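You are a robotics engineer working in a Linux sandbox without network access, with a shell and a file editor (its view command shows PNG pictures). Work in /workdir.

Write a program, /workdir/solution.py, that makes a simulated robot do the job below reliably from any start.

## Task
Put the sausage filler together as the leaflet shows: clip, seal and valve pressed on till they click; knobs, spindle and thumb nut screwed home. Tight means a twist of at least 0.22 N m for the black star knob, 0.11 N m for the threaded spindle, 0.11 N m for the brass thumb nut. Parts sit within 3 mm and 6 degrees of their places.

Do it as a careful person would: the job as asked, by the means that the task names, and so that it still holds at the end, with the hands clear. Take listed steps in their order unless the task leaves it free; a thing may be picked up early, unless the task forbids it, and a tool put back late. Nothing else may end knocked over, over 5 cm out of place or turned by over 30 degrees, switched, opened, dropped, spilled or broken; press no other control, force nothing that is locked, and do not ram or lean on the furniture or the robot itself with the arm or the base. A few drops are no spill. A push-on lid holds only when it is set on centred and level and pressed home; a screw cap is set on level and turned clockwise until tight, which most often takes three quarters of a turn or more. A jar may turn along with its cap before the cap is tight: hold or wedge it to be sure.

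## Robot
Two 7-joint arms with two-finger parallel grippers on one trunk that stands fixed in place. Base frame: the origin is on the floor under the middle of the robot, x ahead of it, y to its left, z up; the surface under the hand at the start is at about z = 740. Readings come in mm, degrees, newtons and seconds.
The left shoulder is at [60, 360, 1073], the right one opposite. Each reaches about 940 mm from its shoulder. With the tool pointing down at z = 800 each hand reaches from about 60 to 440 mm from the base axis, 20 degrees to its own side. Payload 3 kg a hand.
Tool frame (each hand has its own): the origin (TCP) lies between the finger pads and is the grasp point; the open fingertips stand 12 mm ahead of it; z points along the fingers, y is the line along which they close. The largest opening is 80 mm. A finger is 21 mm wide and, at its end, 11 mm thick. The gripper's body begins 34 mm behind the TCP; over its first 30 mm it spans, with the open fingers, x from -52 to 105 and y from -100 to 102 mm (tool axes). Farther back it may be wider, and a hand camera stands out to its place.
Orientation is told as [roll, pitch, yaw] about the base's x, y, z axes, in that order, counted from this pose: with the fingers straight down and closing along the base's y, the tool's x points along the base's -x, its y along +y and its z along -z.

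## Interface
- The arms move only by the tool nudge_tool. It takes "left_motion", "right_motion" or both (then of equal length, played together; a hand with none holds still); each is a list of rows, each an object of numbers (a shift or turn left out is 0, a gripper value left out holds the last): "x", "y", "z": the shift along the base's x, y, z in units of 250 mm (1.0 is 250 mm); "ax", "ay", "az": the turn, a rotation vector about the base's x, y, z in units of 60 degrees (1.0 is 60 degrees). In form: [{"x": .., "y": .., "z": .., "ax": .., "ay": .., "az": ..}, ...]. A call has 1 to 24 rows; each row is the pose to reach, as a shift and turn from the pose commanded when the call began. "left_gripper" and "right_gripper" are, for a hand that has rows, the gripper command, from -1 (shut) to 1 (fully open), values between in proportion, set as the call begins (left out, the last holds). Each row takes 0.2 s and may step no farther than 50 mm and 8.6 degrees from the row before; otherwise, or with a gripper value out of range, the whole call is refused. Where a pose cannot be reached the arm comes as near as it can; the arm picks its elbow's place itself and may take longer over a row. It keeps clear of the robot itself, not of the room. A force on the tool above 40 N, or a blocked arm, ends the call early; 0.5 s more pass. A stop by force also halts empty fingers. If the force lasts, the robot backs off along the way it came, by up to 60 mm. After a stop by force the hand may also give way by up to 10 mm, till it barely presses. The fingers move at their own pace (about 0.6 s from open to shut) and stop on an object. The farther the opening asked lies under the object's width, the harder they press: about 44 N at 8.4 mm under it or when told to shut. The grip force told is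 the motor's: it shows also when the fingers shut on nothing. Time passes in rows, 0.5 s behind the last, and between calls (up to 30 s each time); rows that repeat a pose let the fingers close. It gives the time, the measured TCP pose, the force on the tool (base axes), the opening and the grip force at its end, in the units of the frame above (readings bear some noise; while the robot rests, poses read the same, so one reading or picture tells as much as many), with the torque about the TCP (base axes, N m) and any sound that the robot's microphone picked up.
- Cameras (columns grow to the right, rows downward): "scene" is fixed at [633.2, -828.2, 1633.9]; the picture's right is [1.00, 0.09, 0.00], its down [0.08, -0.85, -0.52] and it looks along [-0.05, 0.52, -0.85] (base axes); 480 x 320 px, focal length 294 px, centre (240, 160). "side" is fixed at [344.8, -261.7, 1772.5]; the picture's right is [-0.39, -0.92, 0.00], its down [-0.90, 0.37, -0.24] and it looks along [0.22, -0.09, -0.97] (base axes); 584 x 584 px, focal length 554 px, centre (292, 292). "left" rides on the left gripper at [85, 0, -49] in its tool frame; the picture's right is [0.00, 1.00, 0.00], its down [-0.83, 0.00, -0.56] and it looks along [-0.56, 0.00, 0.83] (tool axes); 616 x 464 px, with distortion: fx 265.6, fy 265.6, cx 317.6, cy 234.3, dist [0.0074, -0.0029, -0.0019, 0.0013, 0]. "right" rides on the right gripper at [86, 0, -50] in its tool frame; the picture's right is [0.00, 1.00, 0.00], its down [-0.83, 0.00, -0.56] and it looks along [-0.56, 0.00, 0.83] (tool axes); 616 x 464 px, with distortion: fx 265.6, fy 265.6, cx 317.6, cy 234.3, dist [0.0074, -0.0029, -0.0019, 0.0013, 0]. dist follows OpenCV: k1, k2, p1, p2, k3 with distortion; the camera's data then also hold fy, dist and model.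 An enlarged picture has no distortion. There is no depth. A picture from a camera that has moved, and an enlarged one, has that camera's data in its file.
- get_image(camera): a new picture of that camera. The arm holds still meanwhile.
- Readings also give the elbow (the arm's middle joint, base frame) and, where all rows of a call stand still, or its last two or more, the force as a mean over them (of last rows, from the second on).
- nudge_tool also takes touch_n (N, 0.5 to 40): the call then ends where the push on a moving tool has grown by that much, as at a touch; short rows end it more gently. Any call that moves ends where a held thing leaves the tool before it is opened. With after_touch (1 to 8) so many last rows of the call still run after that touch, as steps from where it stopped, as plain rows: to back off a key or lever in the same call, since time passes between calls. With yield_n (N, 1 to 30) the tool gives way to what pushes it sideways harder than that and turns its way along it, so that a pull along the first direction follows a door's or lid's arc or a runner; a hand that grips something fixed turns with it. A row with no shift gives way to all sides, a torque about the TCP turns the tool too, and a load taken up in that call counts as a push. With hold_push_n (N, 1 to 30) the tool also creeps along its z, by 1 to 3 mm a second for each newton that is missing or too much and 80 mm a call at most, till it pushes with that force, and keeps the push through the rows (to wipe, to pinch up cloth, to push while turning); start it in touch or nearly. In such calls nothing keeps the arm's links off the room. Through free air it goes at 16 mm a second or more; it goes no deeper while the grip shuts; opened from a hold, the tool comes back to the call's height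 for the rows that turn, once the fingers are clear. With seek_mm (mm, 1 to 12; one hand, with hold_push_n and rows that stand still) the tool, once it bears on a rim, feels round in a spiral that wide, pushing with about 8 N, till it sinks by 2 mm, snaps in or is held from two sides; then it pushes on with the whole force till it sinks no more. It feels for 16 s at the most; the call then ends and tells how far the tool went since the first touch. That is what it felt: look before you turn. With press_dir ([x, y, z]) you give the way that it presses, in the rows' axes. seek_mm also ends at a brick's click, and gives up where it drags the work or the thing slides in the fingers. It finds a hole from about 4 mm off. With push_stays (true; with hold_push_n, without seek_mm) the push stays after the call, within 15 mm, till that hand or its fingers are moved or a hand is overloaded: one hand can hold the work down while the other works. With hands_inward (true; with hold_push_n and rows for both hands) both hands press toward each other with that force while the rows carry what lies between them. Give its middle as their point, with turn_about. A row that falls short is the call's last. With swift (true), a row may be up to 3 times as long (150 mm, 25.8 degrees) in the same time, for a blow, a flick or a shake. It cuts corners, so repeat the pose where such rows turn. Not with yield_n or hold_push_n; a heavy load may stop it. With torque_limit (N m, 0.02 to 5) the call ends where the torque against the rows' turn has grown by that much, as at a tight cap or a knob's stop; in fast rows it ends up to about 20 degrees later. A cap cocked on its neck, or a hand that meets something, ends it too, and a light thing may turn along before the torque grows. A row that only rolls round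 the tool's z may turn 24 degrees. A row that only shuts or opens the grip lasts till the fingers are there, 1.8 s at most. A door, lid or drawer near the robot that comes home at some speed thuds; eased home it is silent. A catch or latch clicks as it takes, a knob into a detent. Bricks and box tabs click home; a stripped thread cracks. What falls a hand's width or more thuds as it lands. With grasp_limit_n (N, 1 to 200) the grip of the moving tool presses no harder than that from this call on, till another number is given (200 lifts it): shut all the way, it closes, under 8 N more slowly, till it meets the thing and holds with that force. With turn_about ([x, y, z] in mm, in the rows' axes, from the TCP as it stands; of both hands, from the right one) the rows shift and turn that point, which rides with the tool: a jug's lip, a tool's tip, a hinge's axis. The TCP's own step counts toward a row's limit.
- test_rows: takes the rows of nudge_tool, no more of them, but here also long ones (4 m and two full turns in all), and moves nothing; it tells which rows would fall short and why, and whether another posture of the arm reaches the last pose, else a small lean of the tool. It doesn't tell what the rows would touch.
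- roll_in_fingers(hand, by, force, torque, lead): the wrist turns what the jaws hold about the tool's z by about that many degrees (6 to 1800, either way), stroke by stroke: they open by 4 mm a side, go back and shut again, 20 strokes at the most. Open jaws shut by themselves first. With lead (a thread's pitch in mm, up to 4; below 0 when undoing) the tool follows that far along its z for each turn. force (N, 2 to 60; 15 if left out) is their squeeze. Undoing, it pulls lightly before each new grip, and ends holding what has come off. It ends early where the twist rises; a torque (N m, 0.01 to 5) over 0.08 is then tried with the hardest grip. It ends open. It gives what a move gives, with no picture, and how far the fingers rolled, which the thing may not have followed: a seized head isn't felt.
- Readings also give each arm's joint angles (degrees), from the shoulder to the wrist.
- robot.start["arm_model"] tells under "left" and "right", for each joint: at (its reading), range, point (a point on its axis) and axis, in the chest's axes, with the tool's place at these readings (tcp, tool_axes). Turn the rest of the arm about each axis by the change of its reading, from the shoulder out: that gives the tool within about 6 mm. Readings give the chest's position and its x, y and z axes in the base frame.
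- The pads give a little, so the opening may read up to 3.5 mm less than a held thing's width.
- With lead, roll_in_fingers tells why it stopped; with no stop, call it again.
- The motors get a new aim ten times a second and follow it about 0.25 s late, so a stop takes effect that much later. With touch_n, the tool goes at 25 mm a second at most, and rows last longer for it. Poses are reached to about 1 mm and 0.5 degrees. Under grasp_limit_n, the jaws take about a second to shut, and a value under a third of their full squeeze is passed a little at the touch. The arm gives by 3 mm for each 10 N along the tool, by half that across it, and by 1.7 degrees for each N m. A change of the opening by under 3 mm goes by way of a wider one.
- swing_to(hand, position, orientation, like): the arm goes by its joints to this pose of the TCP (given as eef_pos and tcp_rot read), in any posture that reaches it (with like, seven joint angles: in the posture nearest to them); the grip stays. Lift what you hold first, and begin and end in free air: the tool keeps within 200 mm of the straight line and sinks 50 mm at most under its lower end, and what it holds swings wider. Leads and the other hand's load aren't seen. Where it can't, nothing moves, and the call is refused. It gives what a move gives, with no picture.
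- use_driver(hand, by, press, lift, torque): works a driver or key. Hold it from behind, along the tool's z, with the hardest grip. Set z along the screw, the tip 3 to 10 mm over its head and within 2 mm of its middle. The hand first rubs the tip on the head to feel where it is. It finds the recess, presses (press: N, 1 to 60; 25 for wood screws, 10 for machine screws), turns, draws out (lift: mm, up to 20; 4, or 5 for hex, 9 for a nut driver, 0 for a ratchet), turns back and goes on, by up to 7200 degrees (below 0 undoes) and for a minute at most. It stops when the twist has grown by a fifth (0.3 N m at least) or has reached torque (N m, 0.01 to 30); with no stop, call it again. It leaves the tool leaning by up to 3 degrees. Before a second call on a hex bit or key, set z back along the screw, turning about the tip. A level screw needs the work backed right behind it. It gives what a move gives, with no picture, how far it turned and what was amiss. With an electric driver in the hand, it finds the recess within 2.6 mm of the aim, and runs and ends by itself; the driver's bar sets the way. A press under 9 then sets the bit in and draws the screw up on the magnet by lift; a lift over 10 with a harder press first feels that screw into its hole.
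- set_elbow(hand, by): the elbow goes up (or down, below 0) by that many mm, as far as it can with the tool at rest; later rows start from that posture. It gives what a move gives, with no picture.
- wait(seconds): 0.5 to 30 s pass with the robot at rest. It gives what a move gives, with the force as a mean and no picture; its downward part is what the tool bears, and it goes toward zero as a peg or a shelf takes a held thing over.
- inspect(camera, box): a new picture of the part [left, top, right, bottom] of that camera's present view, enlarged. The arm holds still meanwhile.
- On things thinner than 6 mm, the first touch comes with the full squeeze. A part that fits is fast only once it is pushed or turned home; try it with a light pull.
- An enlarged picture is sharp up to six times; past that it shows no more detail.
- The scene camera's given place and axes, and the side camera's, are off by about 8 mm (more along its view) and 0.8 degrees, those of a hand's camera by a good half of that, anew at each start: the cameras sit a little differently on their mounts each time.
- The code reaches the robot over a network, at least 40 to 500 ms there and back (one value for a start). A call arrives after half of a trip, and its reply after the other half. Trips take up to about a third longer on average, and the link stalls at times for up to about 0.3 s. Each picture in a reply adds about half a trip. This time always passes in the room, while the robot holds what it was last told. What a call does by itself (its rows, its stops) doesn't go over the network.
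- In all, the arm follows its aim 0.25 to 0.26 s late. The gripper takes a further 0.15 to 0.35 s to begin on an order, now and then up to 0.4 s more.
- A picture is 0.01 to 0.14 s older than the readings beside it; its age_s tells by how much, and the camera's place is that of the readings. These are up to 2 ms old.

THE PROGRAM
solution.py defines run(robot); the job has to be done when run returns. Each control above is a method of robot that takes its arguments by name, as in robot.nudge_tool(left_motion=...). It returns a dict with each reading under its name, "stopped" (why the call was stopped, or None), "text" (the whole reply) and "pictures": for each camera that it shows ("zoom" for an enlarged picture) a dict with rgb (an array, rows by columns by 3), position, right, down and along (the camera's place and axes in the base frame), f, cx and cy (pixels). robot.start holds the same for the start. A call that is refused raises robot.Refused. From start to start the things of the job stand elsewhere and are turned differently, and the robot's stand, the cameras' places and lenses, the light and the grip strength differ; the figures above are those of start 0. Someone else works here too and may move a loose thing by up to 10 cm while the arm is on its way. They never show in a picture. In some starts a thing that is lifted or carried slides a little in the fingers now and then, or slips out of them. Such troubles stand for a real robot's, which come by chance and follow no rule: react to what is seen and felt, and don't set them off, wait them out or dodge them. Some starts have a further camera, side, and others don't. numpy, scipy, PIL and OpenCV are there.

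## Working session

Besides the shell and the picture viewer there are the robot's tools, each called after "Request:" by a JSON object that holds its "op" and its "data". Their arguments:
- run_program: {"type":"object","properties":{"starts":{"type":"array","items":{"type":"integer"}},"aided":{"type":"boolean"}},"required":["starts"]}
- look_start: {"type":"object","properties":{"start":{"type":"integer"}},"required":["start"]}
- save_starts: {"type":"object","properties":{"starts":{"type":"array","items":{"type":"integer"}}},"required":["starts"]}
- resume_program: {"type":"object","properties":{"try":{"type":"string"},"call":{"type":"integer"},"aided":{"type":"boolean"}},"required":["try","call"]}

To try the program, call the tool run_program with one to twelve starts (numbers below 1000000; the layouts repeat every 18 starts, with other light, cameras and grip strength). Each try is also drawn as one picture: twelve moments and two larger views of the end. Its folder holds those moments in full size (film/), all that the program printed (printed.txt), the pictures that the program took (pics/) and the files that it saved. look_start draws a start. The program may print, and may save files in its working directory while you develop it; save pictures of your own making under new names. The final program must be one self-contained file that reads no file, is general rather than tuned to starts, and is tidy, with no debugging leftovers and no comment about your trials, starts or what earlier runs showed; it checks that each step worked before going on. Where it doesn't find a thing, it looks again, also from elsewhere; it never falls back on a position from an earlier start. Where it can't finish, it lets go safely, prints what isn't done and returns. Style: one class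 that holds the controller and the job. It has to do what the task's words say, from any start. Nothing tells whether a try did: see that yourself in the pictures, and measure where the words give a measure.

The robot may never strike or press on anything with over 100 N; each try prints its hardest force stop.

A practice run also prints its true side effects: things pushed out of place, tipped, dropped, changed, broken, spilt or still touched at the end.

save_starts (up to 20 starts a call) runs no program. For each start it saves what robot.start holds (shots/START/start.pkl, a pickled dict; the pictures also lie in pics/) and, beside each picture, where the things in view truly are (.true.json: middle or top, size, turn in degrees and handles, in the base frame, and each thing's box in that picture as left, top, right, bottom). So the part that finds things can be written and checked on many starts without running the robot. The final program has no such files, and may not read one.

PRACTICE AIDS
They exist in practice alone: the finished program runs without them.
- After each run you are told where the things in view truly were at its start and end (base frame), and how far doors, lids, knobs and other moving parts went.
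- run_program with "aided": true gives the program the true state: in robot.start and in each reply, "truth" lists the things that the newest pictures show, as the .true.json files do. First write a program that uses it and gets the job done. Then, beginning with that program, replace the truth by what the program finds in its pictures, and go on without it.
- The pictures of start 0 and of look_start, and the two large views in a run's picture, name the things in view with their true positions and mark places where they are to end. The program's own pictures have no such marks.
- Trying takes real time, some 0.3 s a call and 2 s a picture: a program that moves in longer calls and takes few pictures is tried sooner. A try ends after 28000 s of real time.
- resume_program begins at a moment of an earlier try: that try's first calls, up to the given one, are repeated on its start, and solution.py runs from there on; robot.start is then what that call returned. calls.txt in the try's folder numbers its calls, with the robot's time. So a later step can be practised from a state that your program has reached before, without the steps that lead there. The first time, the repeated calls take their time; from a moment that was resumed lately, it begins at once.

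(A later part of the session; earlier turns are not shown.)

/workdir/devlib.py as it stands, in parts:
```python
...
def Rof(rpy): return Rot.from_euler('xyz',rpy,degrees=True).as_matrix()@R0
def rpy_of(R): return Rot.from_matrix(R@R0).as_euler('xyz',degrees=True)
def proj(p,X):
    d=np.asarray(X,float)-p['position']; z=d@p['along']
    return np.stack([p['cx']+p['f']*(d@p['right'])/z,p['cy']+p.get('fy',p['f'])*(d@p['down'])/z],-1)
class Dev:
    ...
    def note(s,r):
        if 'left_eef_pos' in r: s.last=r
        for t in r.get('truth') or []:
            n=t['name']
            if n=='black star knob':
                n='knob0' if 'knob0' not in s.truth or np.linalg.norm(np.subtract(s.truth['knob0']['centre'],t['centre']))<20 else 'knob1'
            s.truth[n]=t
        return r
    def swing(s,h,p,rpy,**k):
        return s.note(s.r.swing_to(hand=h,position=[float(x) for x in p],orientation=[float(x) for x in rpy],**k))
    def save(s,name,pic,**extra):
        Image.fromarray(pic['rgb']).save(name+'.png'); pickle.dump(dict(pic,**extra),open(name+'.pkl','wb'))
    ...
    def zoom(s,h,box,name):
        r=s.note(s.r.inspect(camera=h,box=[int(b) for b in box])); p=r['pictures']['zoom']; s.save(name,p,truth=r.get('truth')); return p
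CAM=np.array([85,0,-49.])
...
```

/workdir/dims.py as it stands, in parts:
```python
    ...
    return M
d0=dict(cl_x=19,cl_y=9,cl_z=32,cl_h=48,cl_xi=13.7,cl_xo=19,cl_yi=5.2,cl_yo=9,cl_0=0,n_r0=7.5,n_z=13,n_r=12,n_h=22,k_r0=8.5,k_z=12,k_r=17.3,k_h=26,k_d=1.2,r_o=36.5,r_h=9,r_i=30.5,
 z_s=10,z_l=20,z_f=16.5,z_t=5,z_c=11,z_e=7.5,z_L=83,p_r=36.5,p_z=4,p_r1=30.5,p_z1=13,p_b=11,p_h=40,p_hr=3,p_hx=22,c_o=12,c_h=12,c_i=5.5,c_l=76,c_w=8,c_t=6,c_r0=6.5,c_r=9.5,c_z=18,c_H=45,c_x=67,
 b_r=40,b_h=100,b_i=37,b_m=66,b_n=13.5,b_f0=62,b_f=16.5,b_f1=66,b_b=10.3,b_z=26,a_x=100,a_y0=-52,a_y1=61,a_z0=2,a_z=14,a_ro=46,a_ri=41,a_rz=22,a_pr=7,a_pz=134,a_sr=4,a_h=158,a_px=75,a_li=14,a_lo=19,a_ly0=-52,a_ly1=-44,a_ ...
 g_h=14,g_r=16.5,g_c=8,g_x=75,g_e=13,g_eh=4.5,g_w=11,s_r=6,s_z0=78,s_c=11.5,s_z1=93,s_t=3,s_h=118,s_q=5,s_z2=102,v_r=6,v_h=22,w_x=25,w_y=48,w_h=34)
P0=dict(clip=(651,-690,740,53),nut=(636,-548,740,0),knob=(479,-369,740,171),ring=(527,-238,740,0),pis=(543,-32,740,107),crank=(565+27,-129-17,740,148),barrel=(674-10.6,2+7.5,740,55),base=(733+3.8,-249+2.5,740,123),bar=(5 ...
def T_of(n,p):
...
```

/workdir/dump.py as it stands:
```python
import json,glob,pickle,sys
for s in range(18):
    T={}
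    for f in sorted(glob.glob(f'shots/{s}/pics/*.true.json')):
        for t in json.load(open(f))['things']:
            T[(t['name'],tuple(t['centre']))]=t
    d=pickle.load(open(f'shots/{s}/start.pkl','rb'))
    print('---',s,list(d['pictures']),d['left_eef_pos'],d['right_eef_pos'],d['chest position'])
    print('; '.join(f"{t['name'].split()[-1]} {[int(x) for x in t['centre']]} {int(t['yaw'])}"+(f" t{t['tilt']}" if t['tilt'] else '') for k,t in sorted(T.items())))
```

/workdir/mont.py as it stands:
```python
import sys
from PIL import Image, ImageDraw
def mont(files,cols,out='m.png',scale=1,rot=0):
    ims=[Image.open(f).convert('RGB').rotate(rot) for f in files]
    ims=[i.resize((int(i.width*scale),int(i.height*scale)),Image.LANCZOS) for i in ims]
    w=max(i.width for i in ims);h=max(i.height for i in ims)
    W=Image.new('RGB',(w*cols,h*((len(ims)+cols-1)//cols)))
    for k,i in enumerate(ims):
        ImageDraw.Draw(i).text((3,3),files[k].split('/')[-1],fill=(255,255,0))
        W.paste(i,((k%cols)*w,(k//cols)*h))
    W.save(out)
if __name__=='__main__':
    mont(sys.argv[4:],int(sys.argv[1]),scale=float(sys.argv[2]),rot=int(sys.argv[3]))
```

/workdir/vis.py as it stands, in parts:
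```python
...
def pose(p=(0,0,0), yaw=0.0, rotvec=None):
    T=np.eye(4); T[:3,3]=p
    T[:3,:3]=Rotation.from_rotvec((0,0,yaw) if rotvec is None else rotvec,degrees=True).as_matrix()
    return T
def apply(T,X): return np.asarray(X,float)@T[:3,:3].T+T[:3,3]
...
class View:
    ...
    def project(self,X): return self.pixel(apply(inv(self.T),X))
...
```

View /workdir/m.png

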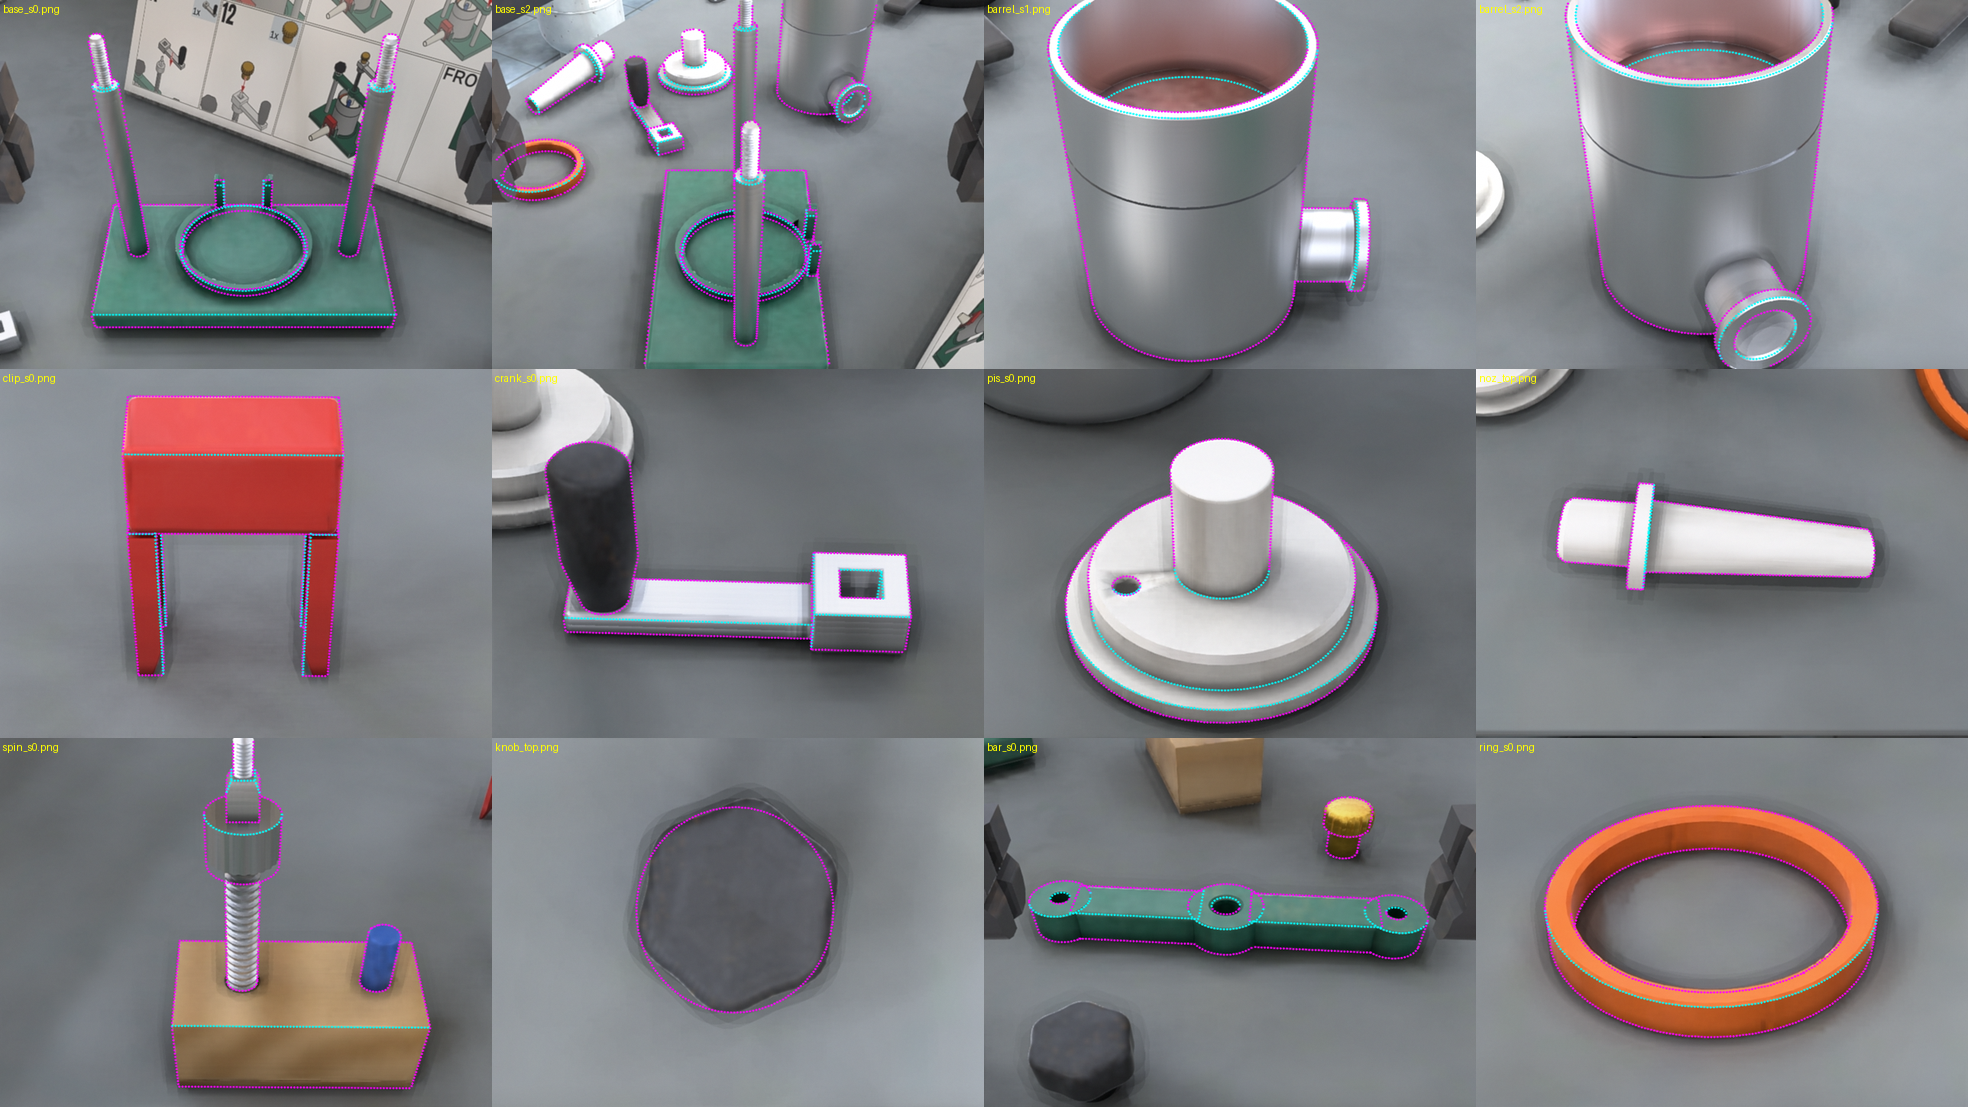

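```bash
cd /workdir; sed -i 's/knob=(479,-369,740,171)/knob=(479,-369,740,171+30)/; s/k_r=17.3/k_r=18/; s/a_z0=2,a_z=14,a_ro=46,a_ri=41,a_rz=22/a_z0=4,a_z=18,a_ro=47.5,a_ri=42,a_rz=26/; s/a_lz=40/a_lz=46/; s/b_r=40,b_h=100,b_i=37,b_m=66/b_r=41,b_h=100,b_i=38,b_m=70/; s/b_z=26/b_z=21/; s/sig\[.cam6.\]=.3/sig["cam6"]=.02/; s/z_l=20/z_l=23/; s/z_L=83/z_L=80/' dims.py; python3 dims.py | tail -16; cd ov; python3 ../mont.py 3 1 180 base_s0.png base_s1.png knob_top.png; mv m.png ..
```

```text
11 0.4 [0.48, -1.8, -0.94, 0.05, -0.19, 0.03, 0.0]
cl_x=18.70 cl_y=9.02 cl_z=31.59 cl_h=46.73 cl_xi=13.97 cl_xo=18.95 cl_yi=5.77 cl_yo=9.19 cl_0=-0.37 n_r0=8.28 n_z=13.13 n_r=11.73 n_h=22.18 k_r0=8.49 k_z=11.61 k_r=17.60 k_h=25.42 k_d=1.07 r_o=37.08 r_h=7.76 r_i=31.50 z_s=10.21 z_l=23.15 z_f=16.97 z_t=5.08 z_c=11.57 z_e=8.00 z_L=80.43 p_r=37.06 p_z=4.01 p_r1=31.03 p_z1=12.78 p_b=10.97 p_h=38.53 p_hr=3.15 p_hx=22.79 c_o=11.97 c_h=11.47 c_i=5.38 c_l=75.78 c_w=7.99 c_t=4.66 c_r0=6.29 c_r=9.69 c_z=17.91 c_H=43.54 c_x=65.99 b_r=40.91 b_h=98.96 b_i=37.84 b_m=68.72 b_n=13.54 b_f0=61.42 b_f=16.97 b_f1=65.50 b_b=11.57 b_z=20.80 a_x=99.52 a_y0=-50.73 a_y1=61.72 a_z0=5.32 a_z=17.96 a_ro=45.29 a_ri=43.90 a_rz=22.71 a_pr=6.94 a_pz=133.39 a_sr=3.92 a_h=157.23 a_px=74.92 a_li=14.63 a_lo=20.73 a_ly0=-49.60 a_ly1=-43.19 a_lz=45.35 g_h=13.22 g_r=16.81 g_c=6.32 g_x=75.01 g_e=13.70 g_eh=4.37 g_w=10.47 s_r=5.93 s_z0=78.60 s_c=12.07 s_z1=94.78 s_t=2.92 s_h=115.89 s_q=5.01 s_z2=103.28 v_r=5.93 v_h=21.89 w_x=24.93 w_y=47.85 w_h=33.63
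clip [-0.67 -0.28 -0.   -0.46  0.  ]
nut [-0.4   0.28 -0.    0.03  0.  ]
knob [-0.71 -0.29 -0.   -0.67  0.  ]
ring [-0.42 -0.64 -0.   -0.97  0.  ]
pis [-0.45  0.04  0.03 -0.19  0.  ]
crank [-0.26 -0.77  0.01 -0.19  0.  ]
barrel [-0.17 -0.76 -0.   -0.4   0.  ]
base [ 0.95 -0.3  -0.    0.01  0.  ]
bar [-0.68  0.01 -0.   -0.38  0.  ]
spin [-0.53 -0.45 -0.   -0.18  0.  ]
valve [-0.21  0.59 -0.03 -0.01  0.  ]
block [-0.57  0.24  0.02 -0.24  0.  ]
noz [-0.91 -2.34 -0.58 -0.05  0.25]
view noise [0.328 0.396 0.322 0.041 0.031 0.019]
```

View /workdir/m.png

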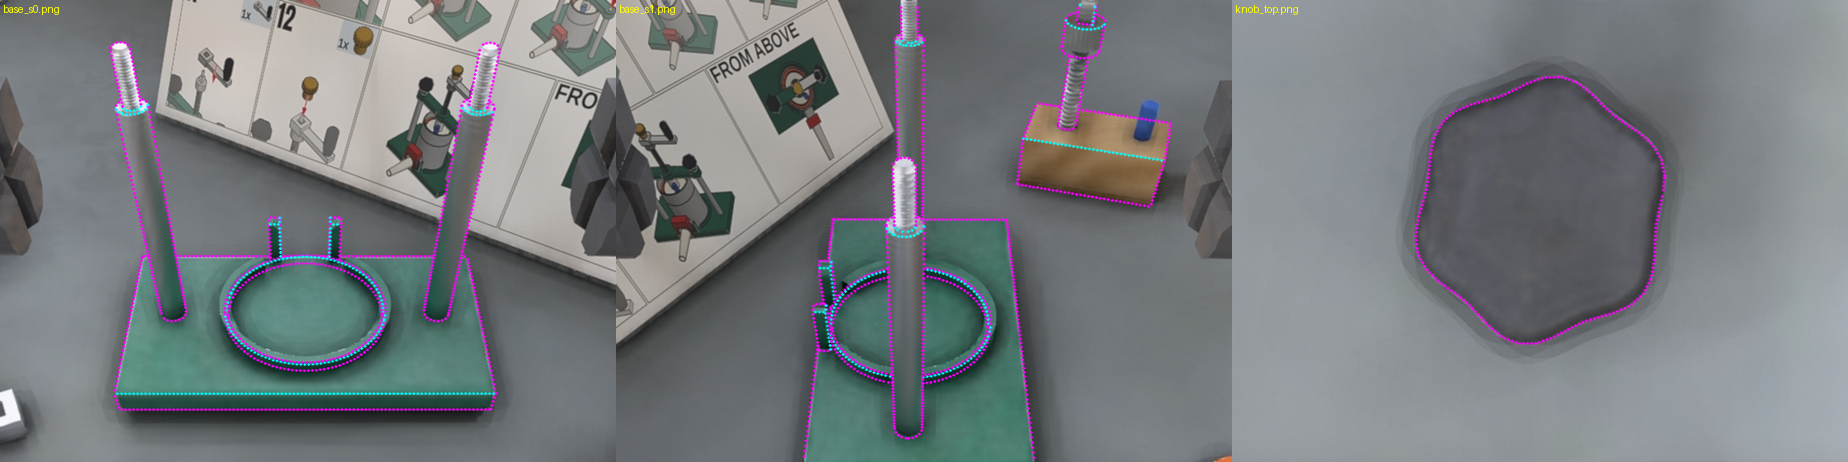

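Request:
{"op": "save_starts", "data": {"starts": [18,19,20,34,27,1016,5000,77777,123456,999]}}

```text
shots/18: start.pkl, pics/000_scene.true.json, pics/000_right.true.json, pics/000_left.true.json, pics/000_side.true.json
shots/19: start.pkl, pics/000_scene.true.json, pics/000_right.true.json, pics/000_left.true.json, pics/000_side.true.json
shots/20: start.pkl, pics/000_scene.true.json, pics/000_right.true.json, pics/000_left.true.json, pics/000_side.true.json
shots/34: start.pkl, pics/000_scene.true.json, pics/000_right.true.json, pics/000_left.true.json, pics/000_side.true.json
shots/27: start.pkl, pics/000_scene.true.json, pics/000_right.true.json, pics/000_left.true.json, pics/000_side.true.json
shots/1016: start.pkl, pics/000_scene.true.json, pics/000_right.true.json, pics/000_left.true.json, pics/000_side.true.json
shots/5000: start.pkl, pics/000_scene.true.json, pics/000_right.true.json, pics/000_left.true.json, pics/000_side.true.json
shots/77777: start.pkl, pics/000_scene.true.json, pics/000_right.true.json, pics/000_left.true.json, pics/000_side.true.json
shots/123456: start.pkl, pics/000_scene.true.json, pics/000_right.true.json, pics/000_left.true.json, pics/000_side.true.json
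shots/999: start.pkl, pics/000_scene.true.json, pics/000_right.true.json, pics/000_left.true.json, pics/000_side.true.json
```

```bash
cd /workdir; sed -i 's/for s in range(18):/for s in map(int,sys.argv[1:]):/' dump.py; python3 dump.py 18 34 1016 77777 123456 | cut -c1-420; python3 - <<'E'
import pickle,numpy as np
for s in list(range(18))+[18,19,20,34,27,1016,5000,77777,123456,999]:
    d=pickle.load(open(f'shots/{s}/start.pkl','rb'))
    out=[]
    for h in ('left','right'):
        p=d['pictures'][h]
        from devlib import Rof
        R=Rof(d[h+'_tcp_rot']); out.append(f"{np.round(R.T@(p['position']-d[h+'_eef_pos']),1)} f{p['f']} {p['rgb'].shape[:2]} c{p['cx']:.0f},{p['cy']:.0f} k{p['dist'][0]:.2f} {np.round(R.T@p['along'],2)}" if h=='right' else f"{p['f']}")
    print(s,*out,'side' in d['pictures'])
E
```

```text
--- 18 ['scene', 'right', 'left', 'side'] [513.6, -42.0, 1005.3] [395.4, -450.2, 1061.5] [-0.1, -0.0, 1073.1]
knob [598, 215, 753] -90; knob [476, -437, 753] 156; knob [479, -369, 753] 171; valve [699, -477, 781] -73; nut [636, -548, 751] -14; crank [565, -129, 762] 148; barrel [674, 2, 790] 55; bar [566, -485, 747] -94; base [733, -249, 819] 123; ring [527, -238, 744] -3; clip [651, -690, 764] 53; skewer [478, 305, 823] -90; spindle [749, -461, 803] -73; crown [503, 185, 749] -90; nozzle [459, -122, 754] 86 t97; piston [543
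--- 34 ['scene', 'right', 'left', 'side'] [479.7, 73.0, 1047.4] [502.6, -322.6, 1010.8] [0.6, -0.5, 1073.0]
knob [698, 315, 753] -90; knob [573, -455, 753] 19; knob [599, -385, 753] -147; valve [843, -476, 781] -61; nut [667, -117, 751] -154; crank [549, -542, 762] -80; barrel [837, -61, 790] 104; bar [666, -409, 747] -90; base [822, -309, 819] 21; ring [644, 27, 744] 145; clip [775, -179, 764] 24; skewer [578, 405, 823] -90; spindle [888, -450, 803] -61; crown [603, 285, 749] -90; nozzle [584, -214, 754] 99 t97; piston [6
--- 1016 ['scene', 'right', 'left', 'side'] [481.3, -65.1, 1005.3] [376.3, -577.6, 1033.6] [0.4, 0.8, 1073.5]
knob [498, 115, 753] -90; knob [420, -493, 753] -11; knob [555, -778, 753] -93; valve [616, -592, 781] -98; nut [428, -593, 751] 46; crank [627, -505, 762] 94; barrel [671, -116, 790] 179; bar [474, -644, 747] -179; base [532, -328, 819] 176; ring [518, -166, 744] 2; clip [478, -468, 764] 92; skewer [378, 205, 823] -90; spindle [667, -600, 803] -98; crown [403, 85, 749] -90; nozzle [355, -307, 754] 100 t97; piston [5
--- 77777 ['scene', 'right', 'left', 'side'] [592.3, 11.5, 1016.1] [406.6, -358.5, 1001.8] [-0.5, 0.6, 1072.2]
knob [598, 315, 753] -90; knob [519, -442, 753] -112; knob [645, -611, 753] 29; valve [594, -467, 781] -86; nut [678, -93, 751] 53; crank [479, -241, 762] -153; barrel [716, 66, 790] -65; bar [594, -288, 747] -91; base [732, -251, 819] -115; ring [574, -35, 744] 127; clip [443, -359, 764] -163; block [624, -465, 757] -86; spindle [645, -463, 803] -86; crown [503, 285, 749] -90; nozzle [457, -73, 754] 103 t97; piston 
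--- 123456 ['scene', 'right', 'left', 'side'] [405.7, 60.4, 1096.0] [414.0, -322.0, 1065.2] [-0.1, -1.2, 1074.1]
knob [448, 315, 753] -90; knob [276, -38, 753] -174; knob [626, -401, 753] -43; valve [457, -403, 781] -102; nut [473, -200, 751] 58; crank [408, -530, 762] -130; barrel [490, 100, 790] -31; bar [399, -251, 747] -80; base [595, -169, 819] -98; ring [458, -86, 744] 165; clip [294, -275, 764] -32; block [486, -409, 757] -102; spindle [508, -414, 803] -102; crown [353, 285, 749] -90; nozzle [350, -89, 754] 85 t97; pisto
0 265.6 [ 87.1  -0.2 -48.7] f265.6 (464, 616) c318,234 k0.01 [-0.56  0.    0.83] True
1 265.6 [ 86.5  -0.5 -51.5] f265.6 (464, 616) c318,234 k0.01 [-0.56  0.    0.83] True
2 265.6 [ 83.   -0.3 -50.9] f265.6 (464, 616) c318,234 k0.01 [-0.56  0.    0.83] True
3 265.6 [ 86.3  -0.8 -50.3] f265.6 (464, 616) c318,234 k0.01 [-0.56  0.    0.83] True
4 265.6 [ 85.    0.5 -48.3] f265.6 (464, 616) c318,234 k0.01 [-0.56  0.    0.83] True
5 265.6 [ 85.2   0.1 -50. ] f265.6 (464, 616) c318,234 k0.01 [-0.56  0.    0.83] True
6 265.6 [ 83.   -0.6 -48.1] f265.6 (464, 616) c318,234 k0.01 [-0.56  0.    0.83] True
7 265.6 [ 86.8   1.2 -49.9] f265.6 (464, 616) c318,234 k0.01 [-0.56  0.    0.83] True
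8 265.6 [ 87.7  -1.7 -49.7] f265.6 (464, 616) c318,234 k0.01 [-0.56 -0.    0.83] True
9 265.6 [ 83.5  -0.5 -48.7] f265.6 (464, 616) c318,234 k0.01 [-0.56  0.    0.83] True
10 265.6 [ 86.2  -0.6 -49.3] f265.6 (464, 616) c318,234 k0.01 [-0.56 -0.    0.83] True
11 265.6 [ 85.6  -0.1 -50.1] f265.6 (464, 616) c318,234 k0.01 [-0.56  0.    0.83] True
12 265.6 [ 85.9   0.5 -51.5] f265.6 (464, 616) c318,234 k0.01 [-0.56 -0.    0.83] True
13 265.6 [ 86.6   0.7 -49.1] f265.6 (464, 616) c318,234 k0.01 [-0.56 -0.    0.83] True
14 265.6 [ 87.9   0.2 -50.9] f265.6 (464, 616) c318,234 k0.01 [-0.56  0.    0.83] True
15 265.6 [ 86.7  -1.  -49.2] f265.6 (464, 616) c318,234 k0.01 [-0.56  0.    0.83] True
16 265.6 [ 85.3   1.2 -51.1] f265.6 (464, 616) c318,234 k0.01 [-0.56  0.    0.83] True
17 265.6 [ 86.3   2.  -50.6] f265.6 (464, 616) c318,234 k0.01 [-0.56 -0.    0.83] True
18 265.6 [ 84.9  -0.3 -48.3] f265.6 (464, 616) c318,234 k0.01 [-0.56  0.    0.83] True
19 265.6 [ 87.4  -0.1 -49.6] f265.6 (464, 616) c318,234 k0.01 [-0.56 -0.    0.83] True
20 265.6 [ 87.2  -1.4 -51.4] f265.6 (464, 616) c318,234 k0.01 [-0.56  0.    0.83] True
34 265.6 [ 85.9   0.3 -49.1] f265.6 (464, 616) c318,234 k0.01 [-0.56  0.    0.83] True
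27 265.6 [ 87.   -0.1 -49.6] f265.6 (464, 616) c318,234 k0.01 [-0.56 -0.    0.83] True
1016 265.6 [ 86.4  -0.6 -50.2] f265.6 (464, 616) c318,234 k0.01 [-0.56 -0.    0.83] True
5000 265.6 [ 85.8  -1.4 -49.1] f265.6 (464, 616) c318,234 k0.01 [-0.56  0.    0.83] True
77777 265.6 [ 84.9   0.5 -50. ] f265.6 (464, 616) c318,234 k0.01 [-0.56 -0.    0.83] True
123456 265.6 [ 85.5  -0.7 -49.4] f265.6 (464, 616) c318,234 k0.01 [-0.56 -0.    0.83] True
999 265.6 [ 84.7   1.5 -48.2] f265.6 (464, 616) c318,234 k0.01 [-0.56  0.    0.83] True
```

```bash
cd /workdir; cat > solution.py <<'E'
import sys; sys.path.insert(0,'/workdir')
from devlib import *
def run(robot):
    d=Dev(robot)
    d.swing('left',[480,200,1060],[-56,0,-90][:0]+[0,-56,-90])
    for i,y in enumerate([0,90,180]):
        r=d.swing('right',[480,-260,1000],[0,0,y])
        q=r['right_eef_pos'],r['right_tcp_rot']
        p=d.zoom('left',[150,60,470,300],f'h{i}'); d.save(f'h{i}',p,tcp=q)
    d.swing('left',[480,0,1020],[0,-56,-90])
    for i,y in enumerate([0,90]):
        r=d.swing('right',[480,-200,1000],[0,0,y])
        q=r['right_eef_pos'],r['right_tcp_rot']
        r=robot.nudge_tool(right_motion=[{}]*3,right_gripper=-0.2)
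        p=d.zoom('left',[230,130,400,258],f'f{i}'); d.save(f'f{i}',p,tcp=q)
    r=d.swing('right',[780,-230,1000],[0,-30,0])
    r=robot.get_image(camera='right'); print([t for t in r['truth'] if 'leaf' in t['name']])
    print(robot.test_rows(right_motion=[{'x':1.0},{'az':2}])['text'])
E
```

```text
(no output)
```

Request:
{"op": "run_program", "data": {"starts": [0], "aided": true}}

```text
start 0: the program ran to its end; ended at 28 s after 17 calls; force stops 0; side effects: none; picture: runs/006_start0/film.png
truly, at the start (base frame, mm): green filler base middle [733.0, -249.0, 819.0], turned 123.0 degrees; filled steel barrel middle [674.0, 2.0, 790.0], turned 55.0 degrees; white nozzle middle [459.0, -122.0, 754.0], turned 86.0 degrees; white piston middle [543.0, -32.0, 760.0], turned 107.0 degrees; green bridge bar middle [566.0, -485.0, 747.0], turned -94.0 degrees; crank middle [565.0, -129.0, 762.0], turned 148.0 degrees; red nozzle clip middle [651.0, -690.0, 764.0], turned 53.0 degrees; orange seal ring middle [527.0, -238.0, 744.0], turned -3.0 degrees; blue air valve middle [699.0, -477.0, 781.0], turned -73.0 degrees; black star knob middle [479.0, -369.0, 753.0], turned 171.0 degrees; black star knob middle [476.0, -437.0, 753.0], turned 156.0 degrees; threaded spindle middle [749.0, -461.0, 803.0], turned -73.0 degrees; brass thumb nut middle [636.0, -548.0, 751.0], turned -14.0 degrees; three-armed crown middle [503.0, 185.0, 749.0], turned -90.0 degrees; spindle block middle [728.0, -468.0, 757.0], turned -73.0 degrees; black crown knob middle [598.0, 215.0, 753.0], turned -90.0 degrees
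truly, at the end (base frame, mm): green filler base middle [733.0, -249.0, 819.0], turned 123.0 degrees; filled steel barrel middle [674.0, 2.0, 790.0], turned 55.0 degrees; white nozzle middle [459.0, -122.0, 754.0], turned 86.0 degrees; white piston middle [543.0, -32.0, 760.0], turned 107.0 degrees; green bridge bar middle [566.0, -485.0, 747.0], turned -94.0 degrees; crank middle [565.0, -129.0, 762.0], turned 148.0 degrees; red nozzle clip middle [651.0, -690.0, 764.0], turned 53.0 degrees; orange seal ring middle [527.0, -238.0, 744.0], turned -3.0 degrees; blue air valve middle [699.0, -477.0, 781.0], turned -73.0 degrees; black star knob middle [479.0, -369.0, 753.0], turned 171.0 degrees; black star knob middle [476.0, -437.0, 753.0], turned 156.0 degrees; threaded spindle middle [749.0, -461.0, 803.0], turned -73.0 degrees; brass thumb nut middle [636.0, -548.0, 751.0], turned -14.0 degrees; sausage filler leaflet middle [975.0, -223.0, 873.0], turned -91.0 degrees; three-armed crown middle [503.0, 185.0, 749.0], turned -90.0 degrees; spindle block middle [728.0, -468.0, 757.0], turned -73.0 degrees
[{'name': 'sausage filler leaflet', 'centre': [975.0, -223.0, 873.0], 'size': [420.0, 193.0, 265.0], 'yaw': -91.0, 'tilt': 0, 'foot_top_z': [740.0, 1005.0]}]
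right hand would fall short: row 1, 2 (row 1: the arm is stretched; short by 85.0 mm and 0.0 degrees; another posture of the arm reaches the last pose)
```

```bash
cd /workdir; cat > handov.py <<'E'
from vis import *; from devlib import Rof
import pickle,glob
from PIL import Image
run=sorted(glob.glob('runs/*'))[-1]; ims=[]
for n,st in [('h0',20),('h1',20),('h2',20),('f0',10),('f1',10)]:
    p=pickle.load(open(f'{run}/{n}.pkl','rb')); v=View(p); T=np.eye(4); T[:3,:3]=Rof(p['tcp'][1]); T[:3,3]=p['tcp'][0]
    # rectify on the tool plane that faces the camera
    ax=0 if abs(T[0,0])>.7 else 1
    k=2.0 if st==20 else 5.0; W,H=640,640
    a=(np.arange(W)-W/2)/k; z=(np.arange(H)-H+30*k)/k
    X=np.zeros((H,W,3)); X[...,ax]=a[None]; X[...,2]=z[:,None]
    uv=(v.project(apply(T,X))-.5).astype(np.float32); im=cv2.remap(v.rgb,uv[...,0],uv[...,1],cv2.INTER_LINEAR)
    for g in np.arange(-300,301,st):
        u=int(g*k+W/2); w=int(g*k+H-30*k); o=im.copy()
        cv2.line(o,(u,0),(u,H),(255,0,0) if g==0 else (0,255,255),1); cv2.line(o,(0,w),(W,w),(255,0,0) if g==0 else (0,255,255),1); im=cv2.addWeighted(im,.65,o,.35,0)
        if g%(2*st)==0: cv2.putText(im,str(g),(u,H-5),0,.4,(255,255,0)); cv2.putText(im,str(g),(2,w),0,.4,(255,255,0))
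    ims.append(im)
ims.append(ims[0]*0)
Image.fromarray(np.vstack([np.hstack(ims[:3]),np.hstack(ims[3:])])).save('m.png')
E
python3 handov.py
```

```text
(no output)
```

View /workdir/m.png

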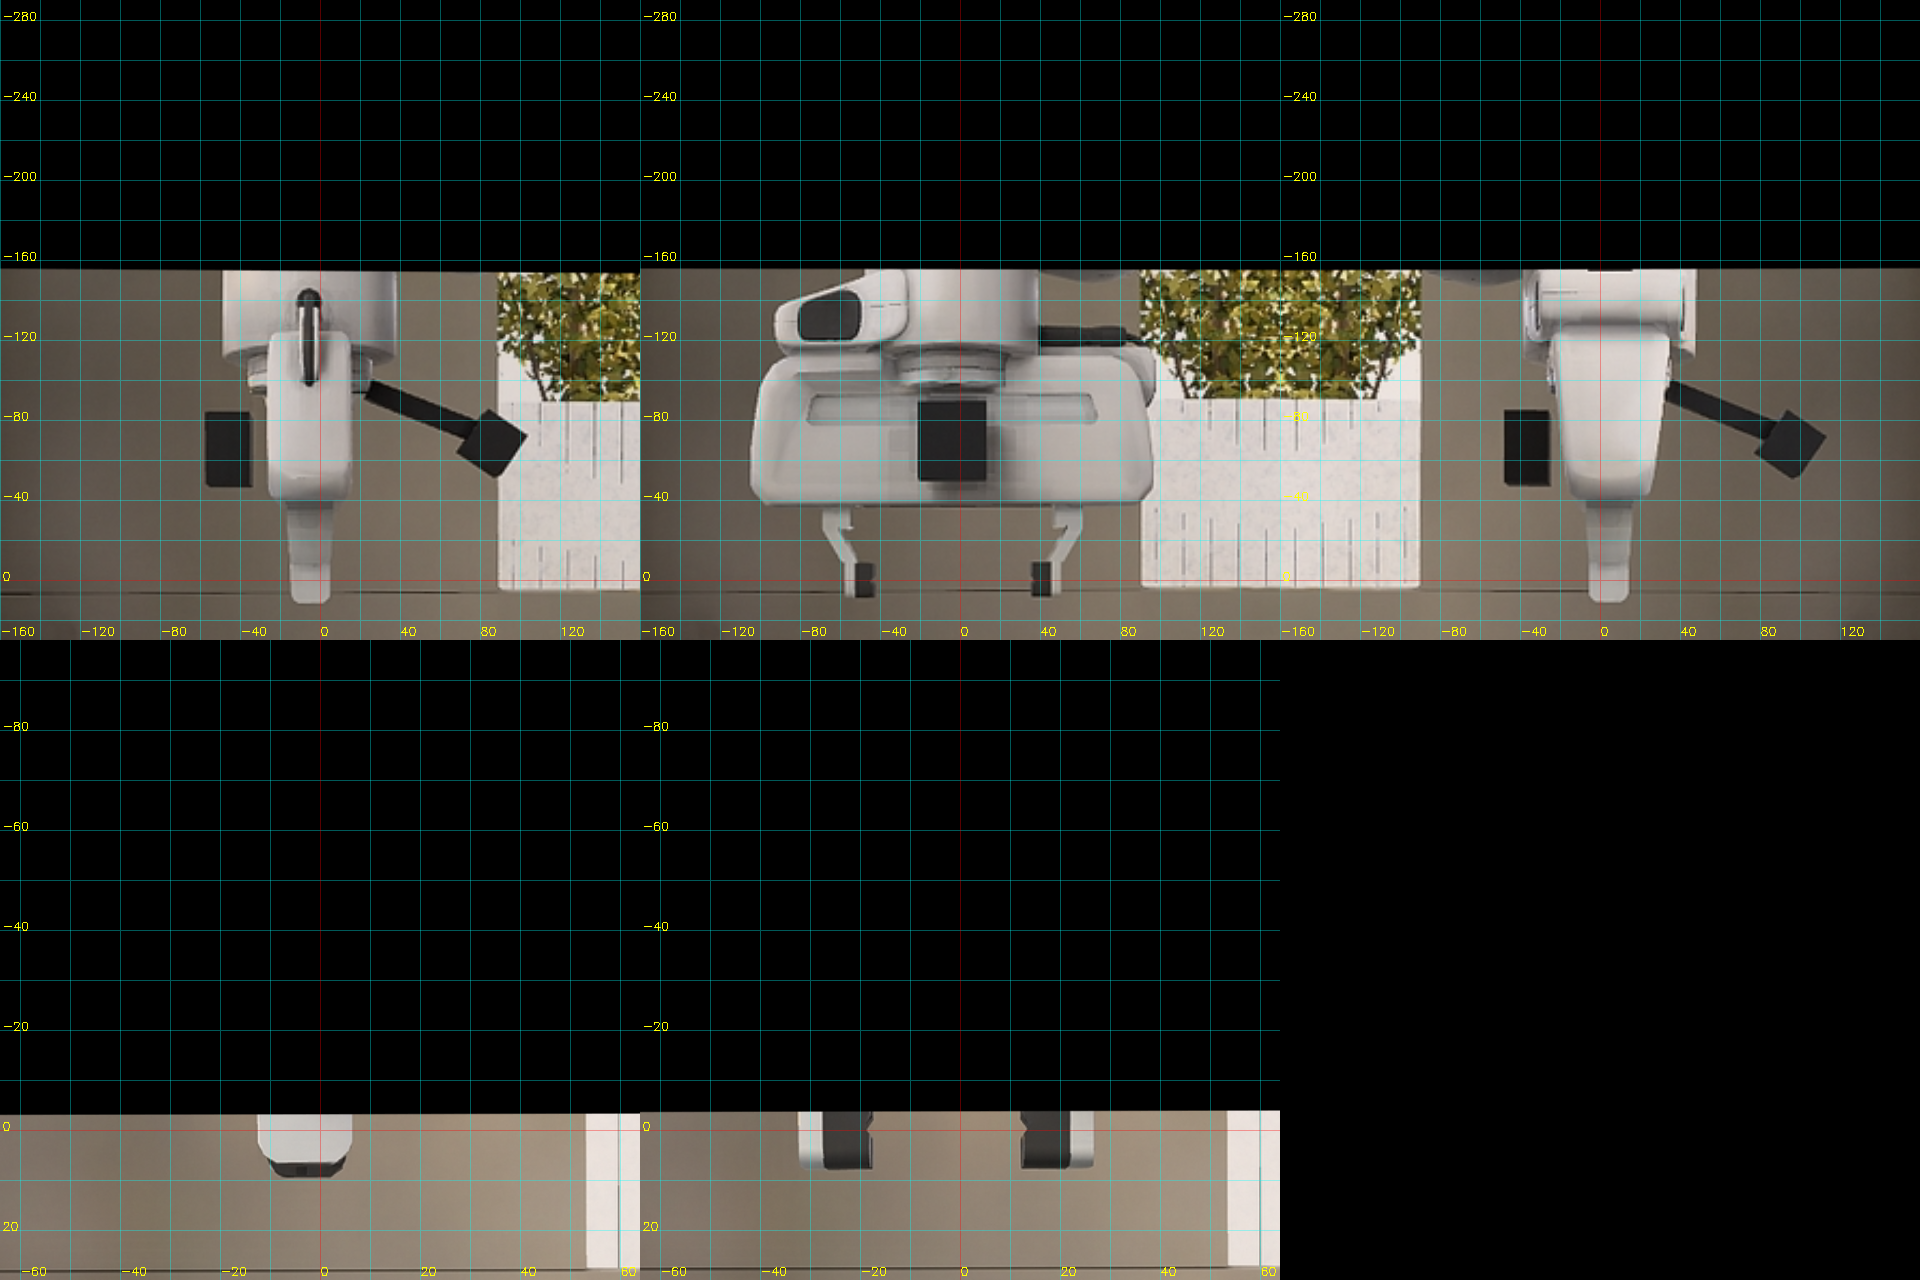

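```bash
cd /workdir; cat >> devlib.py <<'E'
from vis import pose,apply,inv
np.set_printoptions(precision=2,suppress=True,linewidth=160)
def tool(p,yaw=0,pitch=0,roll=0):
    T=np.eye(4); T[:3,:3]=Rof([roll,pitch,yaw]); T[:3,3]=p; return T
def tcp(d,h): 
    T=np.eye(4); T[:3,:3]=Rof(d.last[h+'_tcp_rot']); T[:3,3]=d.last[h+'_eef_pos']; return T
STD=('time','left_','right_','chest','left joints','right joints')
def extra(r): return ' | '.join(l for l in r['text'].split('\n') if not l.startswith(STD))
def show(d,h,tag=''):
    r=d.last; print(tag,np.array(r[h+'_eef_pos']),r[h+'_tcp_rot'],'F',r[h+'_contact_force'],'M',r[h+'_torque'],'w',r[h+'_width'],r[h+'_finger_force'],extra(r))
def rel(d,h,dp=(0,0,0),rv=(0,0,0),step=40,hold=0,w=None,tag=None,astep=8,**k):
    dp=np.array(dp,float); rv=np.array(rv,float)
    n=max(1,int(np.ceil(max(np.linalg.norm(dp)/step,np.linalg.norm(rv)/astep))))
    calls=int(np.ceil((n+hold)/24)); n=int(np.ceil(n/calls))
    for c in range(calls):
        rows=[dict(zip(['x','y','z','ax','ay','az'],map(float,np.r_[dp/250,rv/60]*min(i,n)/n/calls))) for i in range(1,n+1+(hold if c==calls-1 else 0))][:24]
        kk=dict(k); kk[h+'_motion']=rows
        if w is not None: kk[h+'_gripper']=w/40-1
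        r=d.note(d.r.nudge_tool(**kk))
        if r['stopped']: break
    if tag is not None or r['stopped']: show(d,h,tag or '')
    return r
def goto(d,h,T,fine=0,**k):
    for i in range(1+fine):
        C=tcp(d,h); rv=Rot.from_matrix(T[:3,:3]@C[:3,:3].T).as_rotvec(degrees=True)
        r=rel(d,h,T[:3,3]-C[:3,3],rv,**k)
    return r
def up(T,z): T=T.copy(); T[2,3]+=z; return T
def atz(T,z): T=T.copy(); T[2,3]=z; return T
def sw(d,h,T,**k): return d.swing(h,T[:3,3],rpy_of(T[:3,:3]),**k)
def dirv(a): return np.array([np.cos(np.radians(a)),np.sin(np.radians(a)),0])
def tr(d,n):
    t=[t for t in d.last.get('truth') or [] if n in t['name']]; print('   truth',[(x['name'],x['centre'],x['yaw'],x['tilt']) for x in t])
def snap(d,h,name,X=None,size=120):
    if X is None: X=tcp(d,h)[:3,3]
    T=tcp(d,h); R=T[:3,:3]; C=apply(T,CAM)
    p=dict(position=C,right=R@[0,1,0],down=R@[-.827,0,-.562],along=R@[-.562,0,.827],f=265.6,cx=317.6,cy=234.3)
    u,v=proj(p,X); w=min(616,max(103,265.6*size/((X-C)@p['along']))); hh=w*464/616
    u=np.clip(u,w/2,616-w/2); v=np.clip(v,hh/2,464-hh/2)
    return d.zoom(h,[u-w/2,v-hh/2,u+w/2,v+hh/2],name)
E
cat > solution.py <<'E'
import sys; sys.path.insert(0,'/workdir')
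from devlib import *
def run(robot):
    d=Dev(robot); h='right'
    d.swing('left',[400,400,1100],[0,0,0])
    cmd=np.array([550,-250,1000.]); sw(d,h,tool(cmd))
    for dp in [(0,0,0),(0,0,0),(0.3,0,0),(0.3,0,0),(0.3,0,0),(0,0,-1),(0,0,-1),(0,0,-1),(100,0,0),(0,0,0),(0,150,0),(0,0,0),(0,0,50),(-150,0,0),(0,-300,0),(0,1,0),(0,1,0),(200,0,0),(0,0,0)]:
        cmd+=dp; rel(d,h,dp); print(dp,tcp(d,h)[:3,3]-cmd,d.last['right_tcp_rot'],d.last['right_contact_force'],d.last['left_eef_pos'],d.last['chest position'],d.last['time'])
    B=pose((675+5.5,-225,740),-90)
    B=pose((675-5.5,-225,740),-90)
    P=apply(B,(75,0,125))
    T=tool(P,0)
    goto(d,h,atz(T,1000),w=40); goto(d,h,atz(T,876),fine=1,step=20,tag='at post')
    rel(d,h,hold=4,w=0,tag='shut'); 
    snap(d,h,'a',size=300)
    for i in range(4): rel(d,h,(0,0,2),hold=3,tag='lift')
    rel(d,h,(0,0,-8),hold=3,tag='down')
    for i in range(3): rel(d,h,(10,0,0),step=3,hold=0,tag='drag');
    snap(d,h,'b',size=300); tr(d,'base')
    for i in range(3): rel(d,h,(0,-10,0),(0,0,12),step=3,hold=0,tag='drag');
    snap(d,h,'c',size=300); tr(d,'base')
    rel(d,h,hold=3,w=40); rel(d,h,(0,0,100))
E
```

```text
(no output)
```

Request:
{"op": "run_program", "data": {"starts": [7], "aided": true}}

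```text
start 7: the program ran to its end; ended at 57 s after 41 calls; force stops 0; side effects: none; picture: runs/007_start7/film.png
truly, at the start (base frame, mm): green filler base middle [675.0, -225.0, 819.0], turned -90.0 degrees; filled steel barrel middle [703.0, 25.0, 790.0], turned 4.0 degrees; white nozzle middle [421.0, -156.0, 754.0], turned 110.0 degrees; white piston middle [502.0, 88.0, 760.0], turned 149.0 degrees; green bridge bar middle [492.0, -372.0, 747.0], turned -74.0 degrees; crank middle [604.0, -63.0, 762.0], turned -106.0 degrees; red nozzle clip middle [524.0, -220.0, 764.0], turned -41.0 degrees; orange seal ring middle [460.0, -27.0, 744.0], turned -10.0 degrees; blue air valve middle [644.0, -441.0, 781.0], turned -104.0 degrees; black star knob middle [399.0, -507.0, 753.0], turned 161.0 degrees; black star knob middle [570.0, -328.0, 753.0], turned -69.0 degrees; threaded spindle middle [694.0, -454.0, 803.0], turned -104.0 degrees; brass thumb nut middle [394.0, -309.0, 751.0], turned -32.0 degrees; spindle block middle [673.0, -448.0, 757.0], turned -104.0 degrees; three-armed crown middle [453.0, 235.0, 749.0], turned -90.0 degrees
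truly, at the end (base frame, mm): green filler base middle [682.0, -248.0, 819.0], turned -76.0 degrees; filled steel barrel middle [703.0, 25.0, 790.0], turned 4.0 degrees; white nozzle middle [421.0, -156.0, 754.0], turned 110.0 degrees; white piston middle [502.0, 88.0, 760.0], turned 149.0 degrees; green bridge bar middle [492.0, -372.0, 747.0], turned -74.0 degrees; crank middle [604.0, -63.0, 762.0], turned -106.0 degrees; red nozzle clip middle [524.0, -220.0, 764.0], turned -41.0 degrees; orange seal ring middle [460.0, -27.0, 744.0], turned -10.0 degrees; blue air valve middle [644.0, -441.0, 781.0], turned -104.0 degrees; black star knob middle [570.0, -328.0, 753.0], turned -69.0 degrees; threaded spindle middle [694.0, -454.0, 803.0], turned -104.0 degrees; brass thumb nut middle [394.0, -309.0, 751.0], turned -32.0 degrees; spindle block middle [673.0, -448.0, 757.0], turned -104.0 degrees; sausage filler leaflet middle [898.0, -226.0, 873.0], turned -89.0 degrees; steel skewer middle [428.0, 400.0, 823.0], turned -90.0 degrees; steel skewer middle [428.0, 355.0, 823.0], turned -90.0 degrees
 -0.1, 0.0] [0.1, -0.8, 0.1] [399.9, 399.9, 1100.2] [0.1, -0.3, 1072.8] 15.6
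(0, 0, 0) [-0.1  0.2 -2.2] [0.0, -0.1, 0.0] [-0.4, 0.1, 0.0] [400.0, 399.8, 1100.2] [0.2, -0.0, 1072.8] 16.6
(0, 0, 50) [ 2.7 -1.  -0.9] [0.0, -0.1, 0.0] [0.7, -0.1, -0.3] [400.1, 399.9, 1100.1] [0.4, -0.0, 1072.8] 17.7
(-150, 0, 0) [-0.8  1.8 -1.7] [0.0, -0.3, 0.0] [0.7, 0.0, 0.3] [400.2, 399.8, 1100.1] [0.5, -0.0, 1072.8] 19.2
(0, -300, 0) [ 1.3 -4.6 -2.3] [0.2, 0.0, 0.2] [-0.2, 0.4, 0.5] [399.9, 400.1, 1100.1] [0.2, 0.2, 1072.8] 21.7
(0, 1, 0) [ 0.6 -2.7 -1.8] [0.0, -0.1, 0.1] [-0.1, 0.3, -0.3] [400.0, 399.9, 1100.2] [0.2, -0.0, 1072.8] 22.7
(0, 1, 0) [ 1.2 -0.9 -0.6] [0.0, 0.0, 0.1] [0.4, 0.7, -0.4] [399.9, 399.9, 1100.2] [0.2, -0.0, 1072.8] 23.7
(200, 0, 0) [-0.5  0.4 -2.1] [0.0, 0.0, 0.0] [-0.3, -0.4, -0.6] [400.1, 400.2, 1100.1] [0.5, -0.0, 1072.8] 25.6
(0, 0, 0) [-0.8  0.3 -1.6] [0.0, -0.1, 0.1] [-0.1, -0.4, 0.3] [399.9, 399.9, 1100.2] [0.2, -0.0, 1072.8] 26.6
at post [ 669.5 -302.2  874.5] [0.0, -0.1, 0.0] F [0.6, -0.3, 0.6] M [-0.01, 0.02, -0.01] w 40.1 0.0 
at post [ 669.8 -300.5  876.7] [0.0, -0.1, 0.1] F [-0.6, -0.2, 0.0] M [0.0, 0.01, 0.01] w 40.1 0.1 
shut [ 669.7 -301.   876.6] [0.2, 0.4, -0.1] F [-0.6, -2.6, 0.2] M [-0.1, -0.05, -0.03] w 13.4 26.3 
lift [ 669.7 -300.9  876.6] [0.2, 0.4, -0.1] F [0.0, -3.6, -3.4] M [0.02, 0.02, 0.01] w 13.4 25.5 
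lift [ 669.7 -300.9  876.6] [0.2, 0.5, 0.0] F [-1.8, -2.3, -5.1] M [-0.08, -0.03, -0.08] w 13.4 25.6 
lift [ 670.  -301.   876.7] [-0.1, 0.5, 0.1] F [-3.1, -2.5, -8.9] M [-0.09, 0.03, 0.02] w 13.4 25.9 
lift [ 670.4 -300.   879.9] [-0.1, 0.5, 0.1] F [-1.1, -2.9, -12.3] M [-0.05, 0.03, 0.04] w 13.4 25.8 
down [ 670.3 -300.2  879.7] [0.0, 0.5, 0.1] F [-5.3, -4.0, 2.2] M [-0.09, 0.08, 0.02] w 13.4 25.7 
drag [ 679.  -301.7  879.1] [0.0, 0.5, 0.0] F [-9.1, -7.0, 6.6] M [-0.04, 0.09, 0.03] w 13.4 26.1 
drag [ 690.7 -299.7  881.5] [0.0, 0.2, 0.0] F [-10.0, -3.9, 8.8] M [-0.08, 0.1, 0.05] w 13.4 26.2 
drag [ 699.9 -300.6  881.9] [0.0, 0.1, 0.1] F [-8.8, -3.6, 8.3] M [-0.08, 0.12, 0.05] w 13.4 25.5 
   truth [('green filler base', [691.0, -225.0, 825.0], -89.0, 11)]
drag [ 698.5 -298.7  880.6] [1.1, 0.3, 12.2] F [-8.3, 14.1, 7.5] M [0.34, 0.09, -0.14] w 13.7 26.2 
drag [ 699.7 -312.5  875.7] [0.3, 0.2, 23.7] F [-5.5, 9.1, -3.6] M [-0.09, -0.03, -0.16] w 13.6 25.8 
drag [ 698.9 -318.3  876.3] [0.3, 0.3, 36.3] F [-5.1, 13.0, 0.9] M [-0.03, -0.05, -0.02] w 13.6 26.0 
   truth [('green filler base', [682.0, -248.0, 819.0], -76.0, 0)]
```

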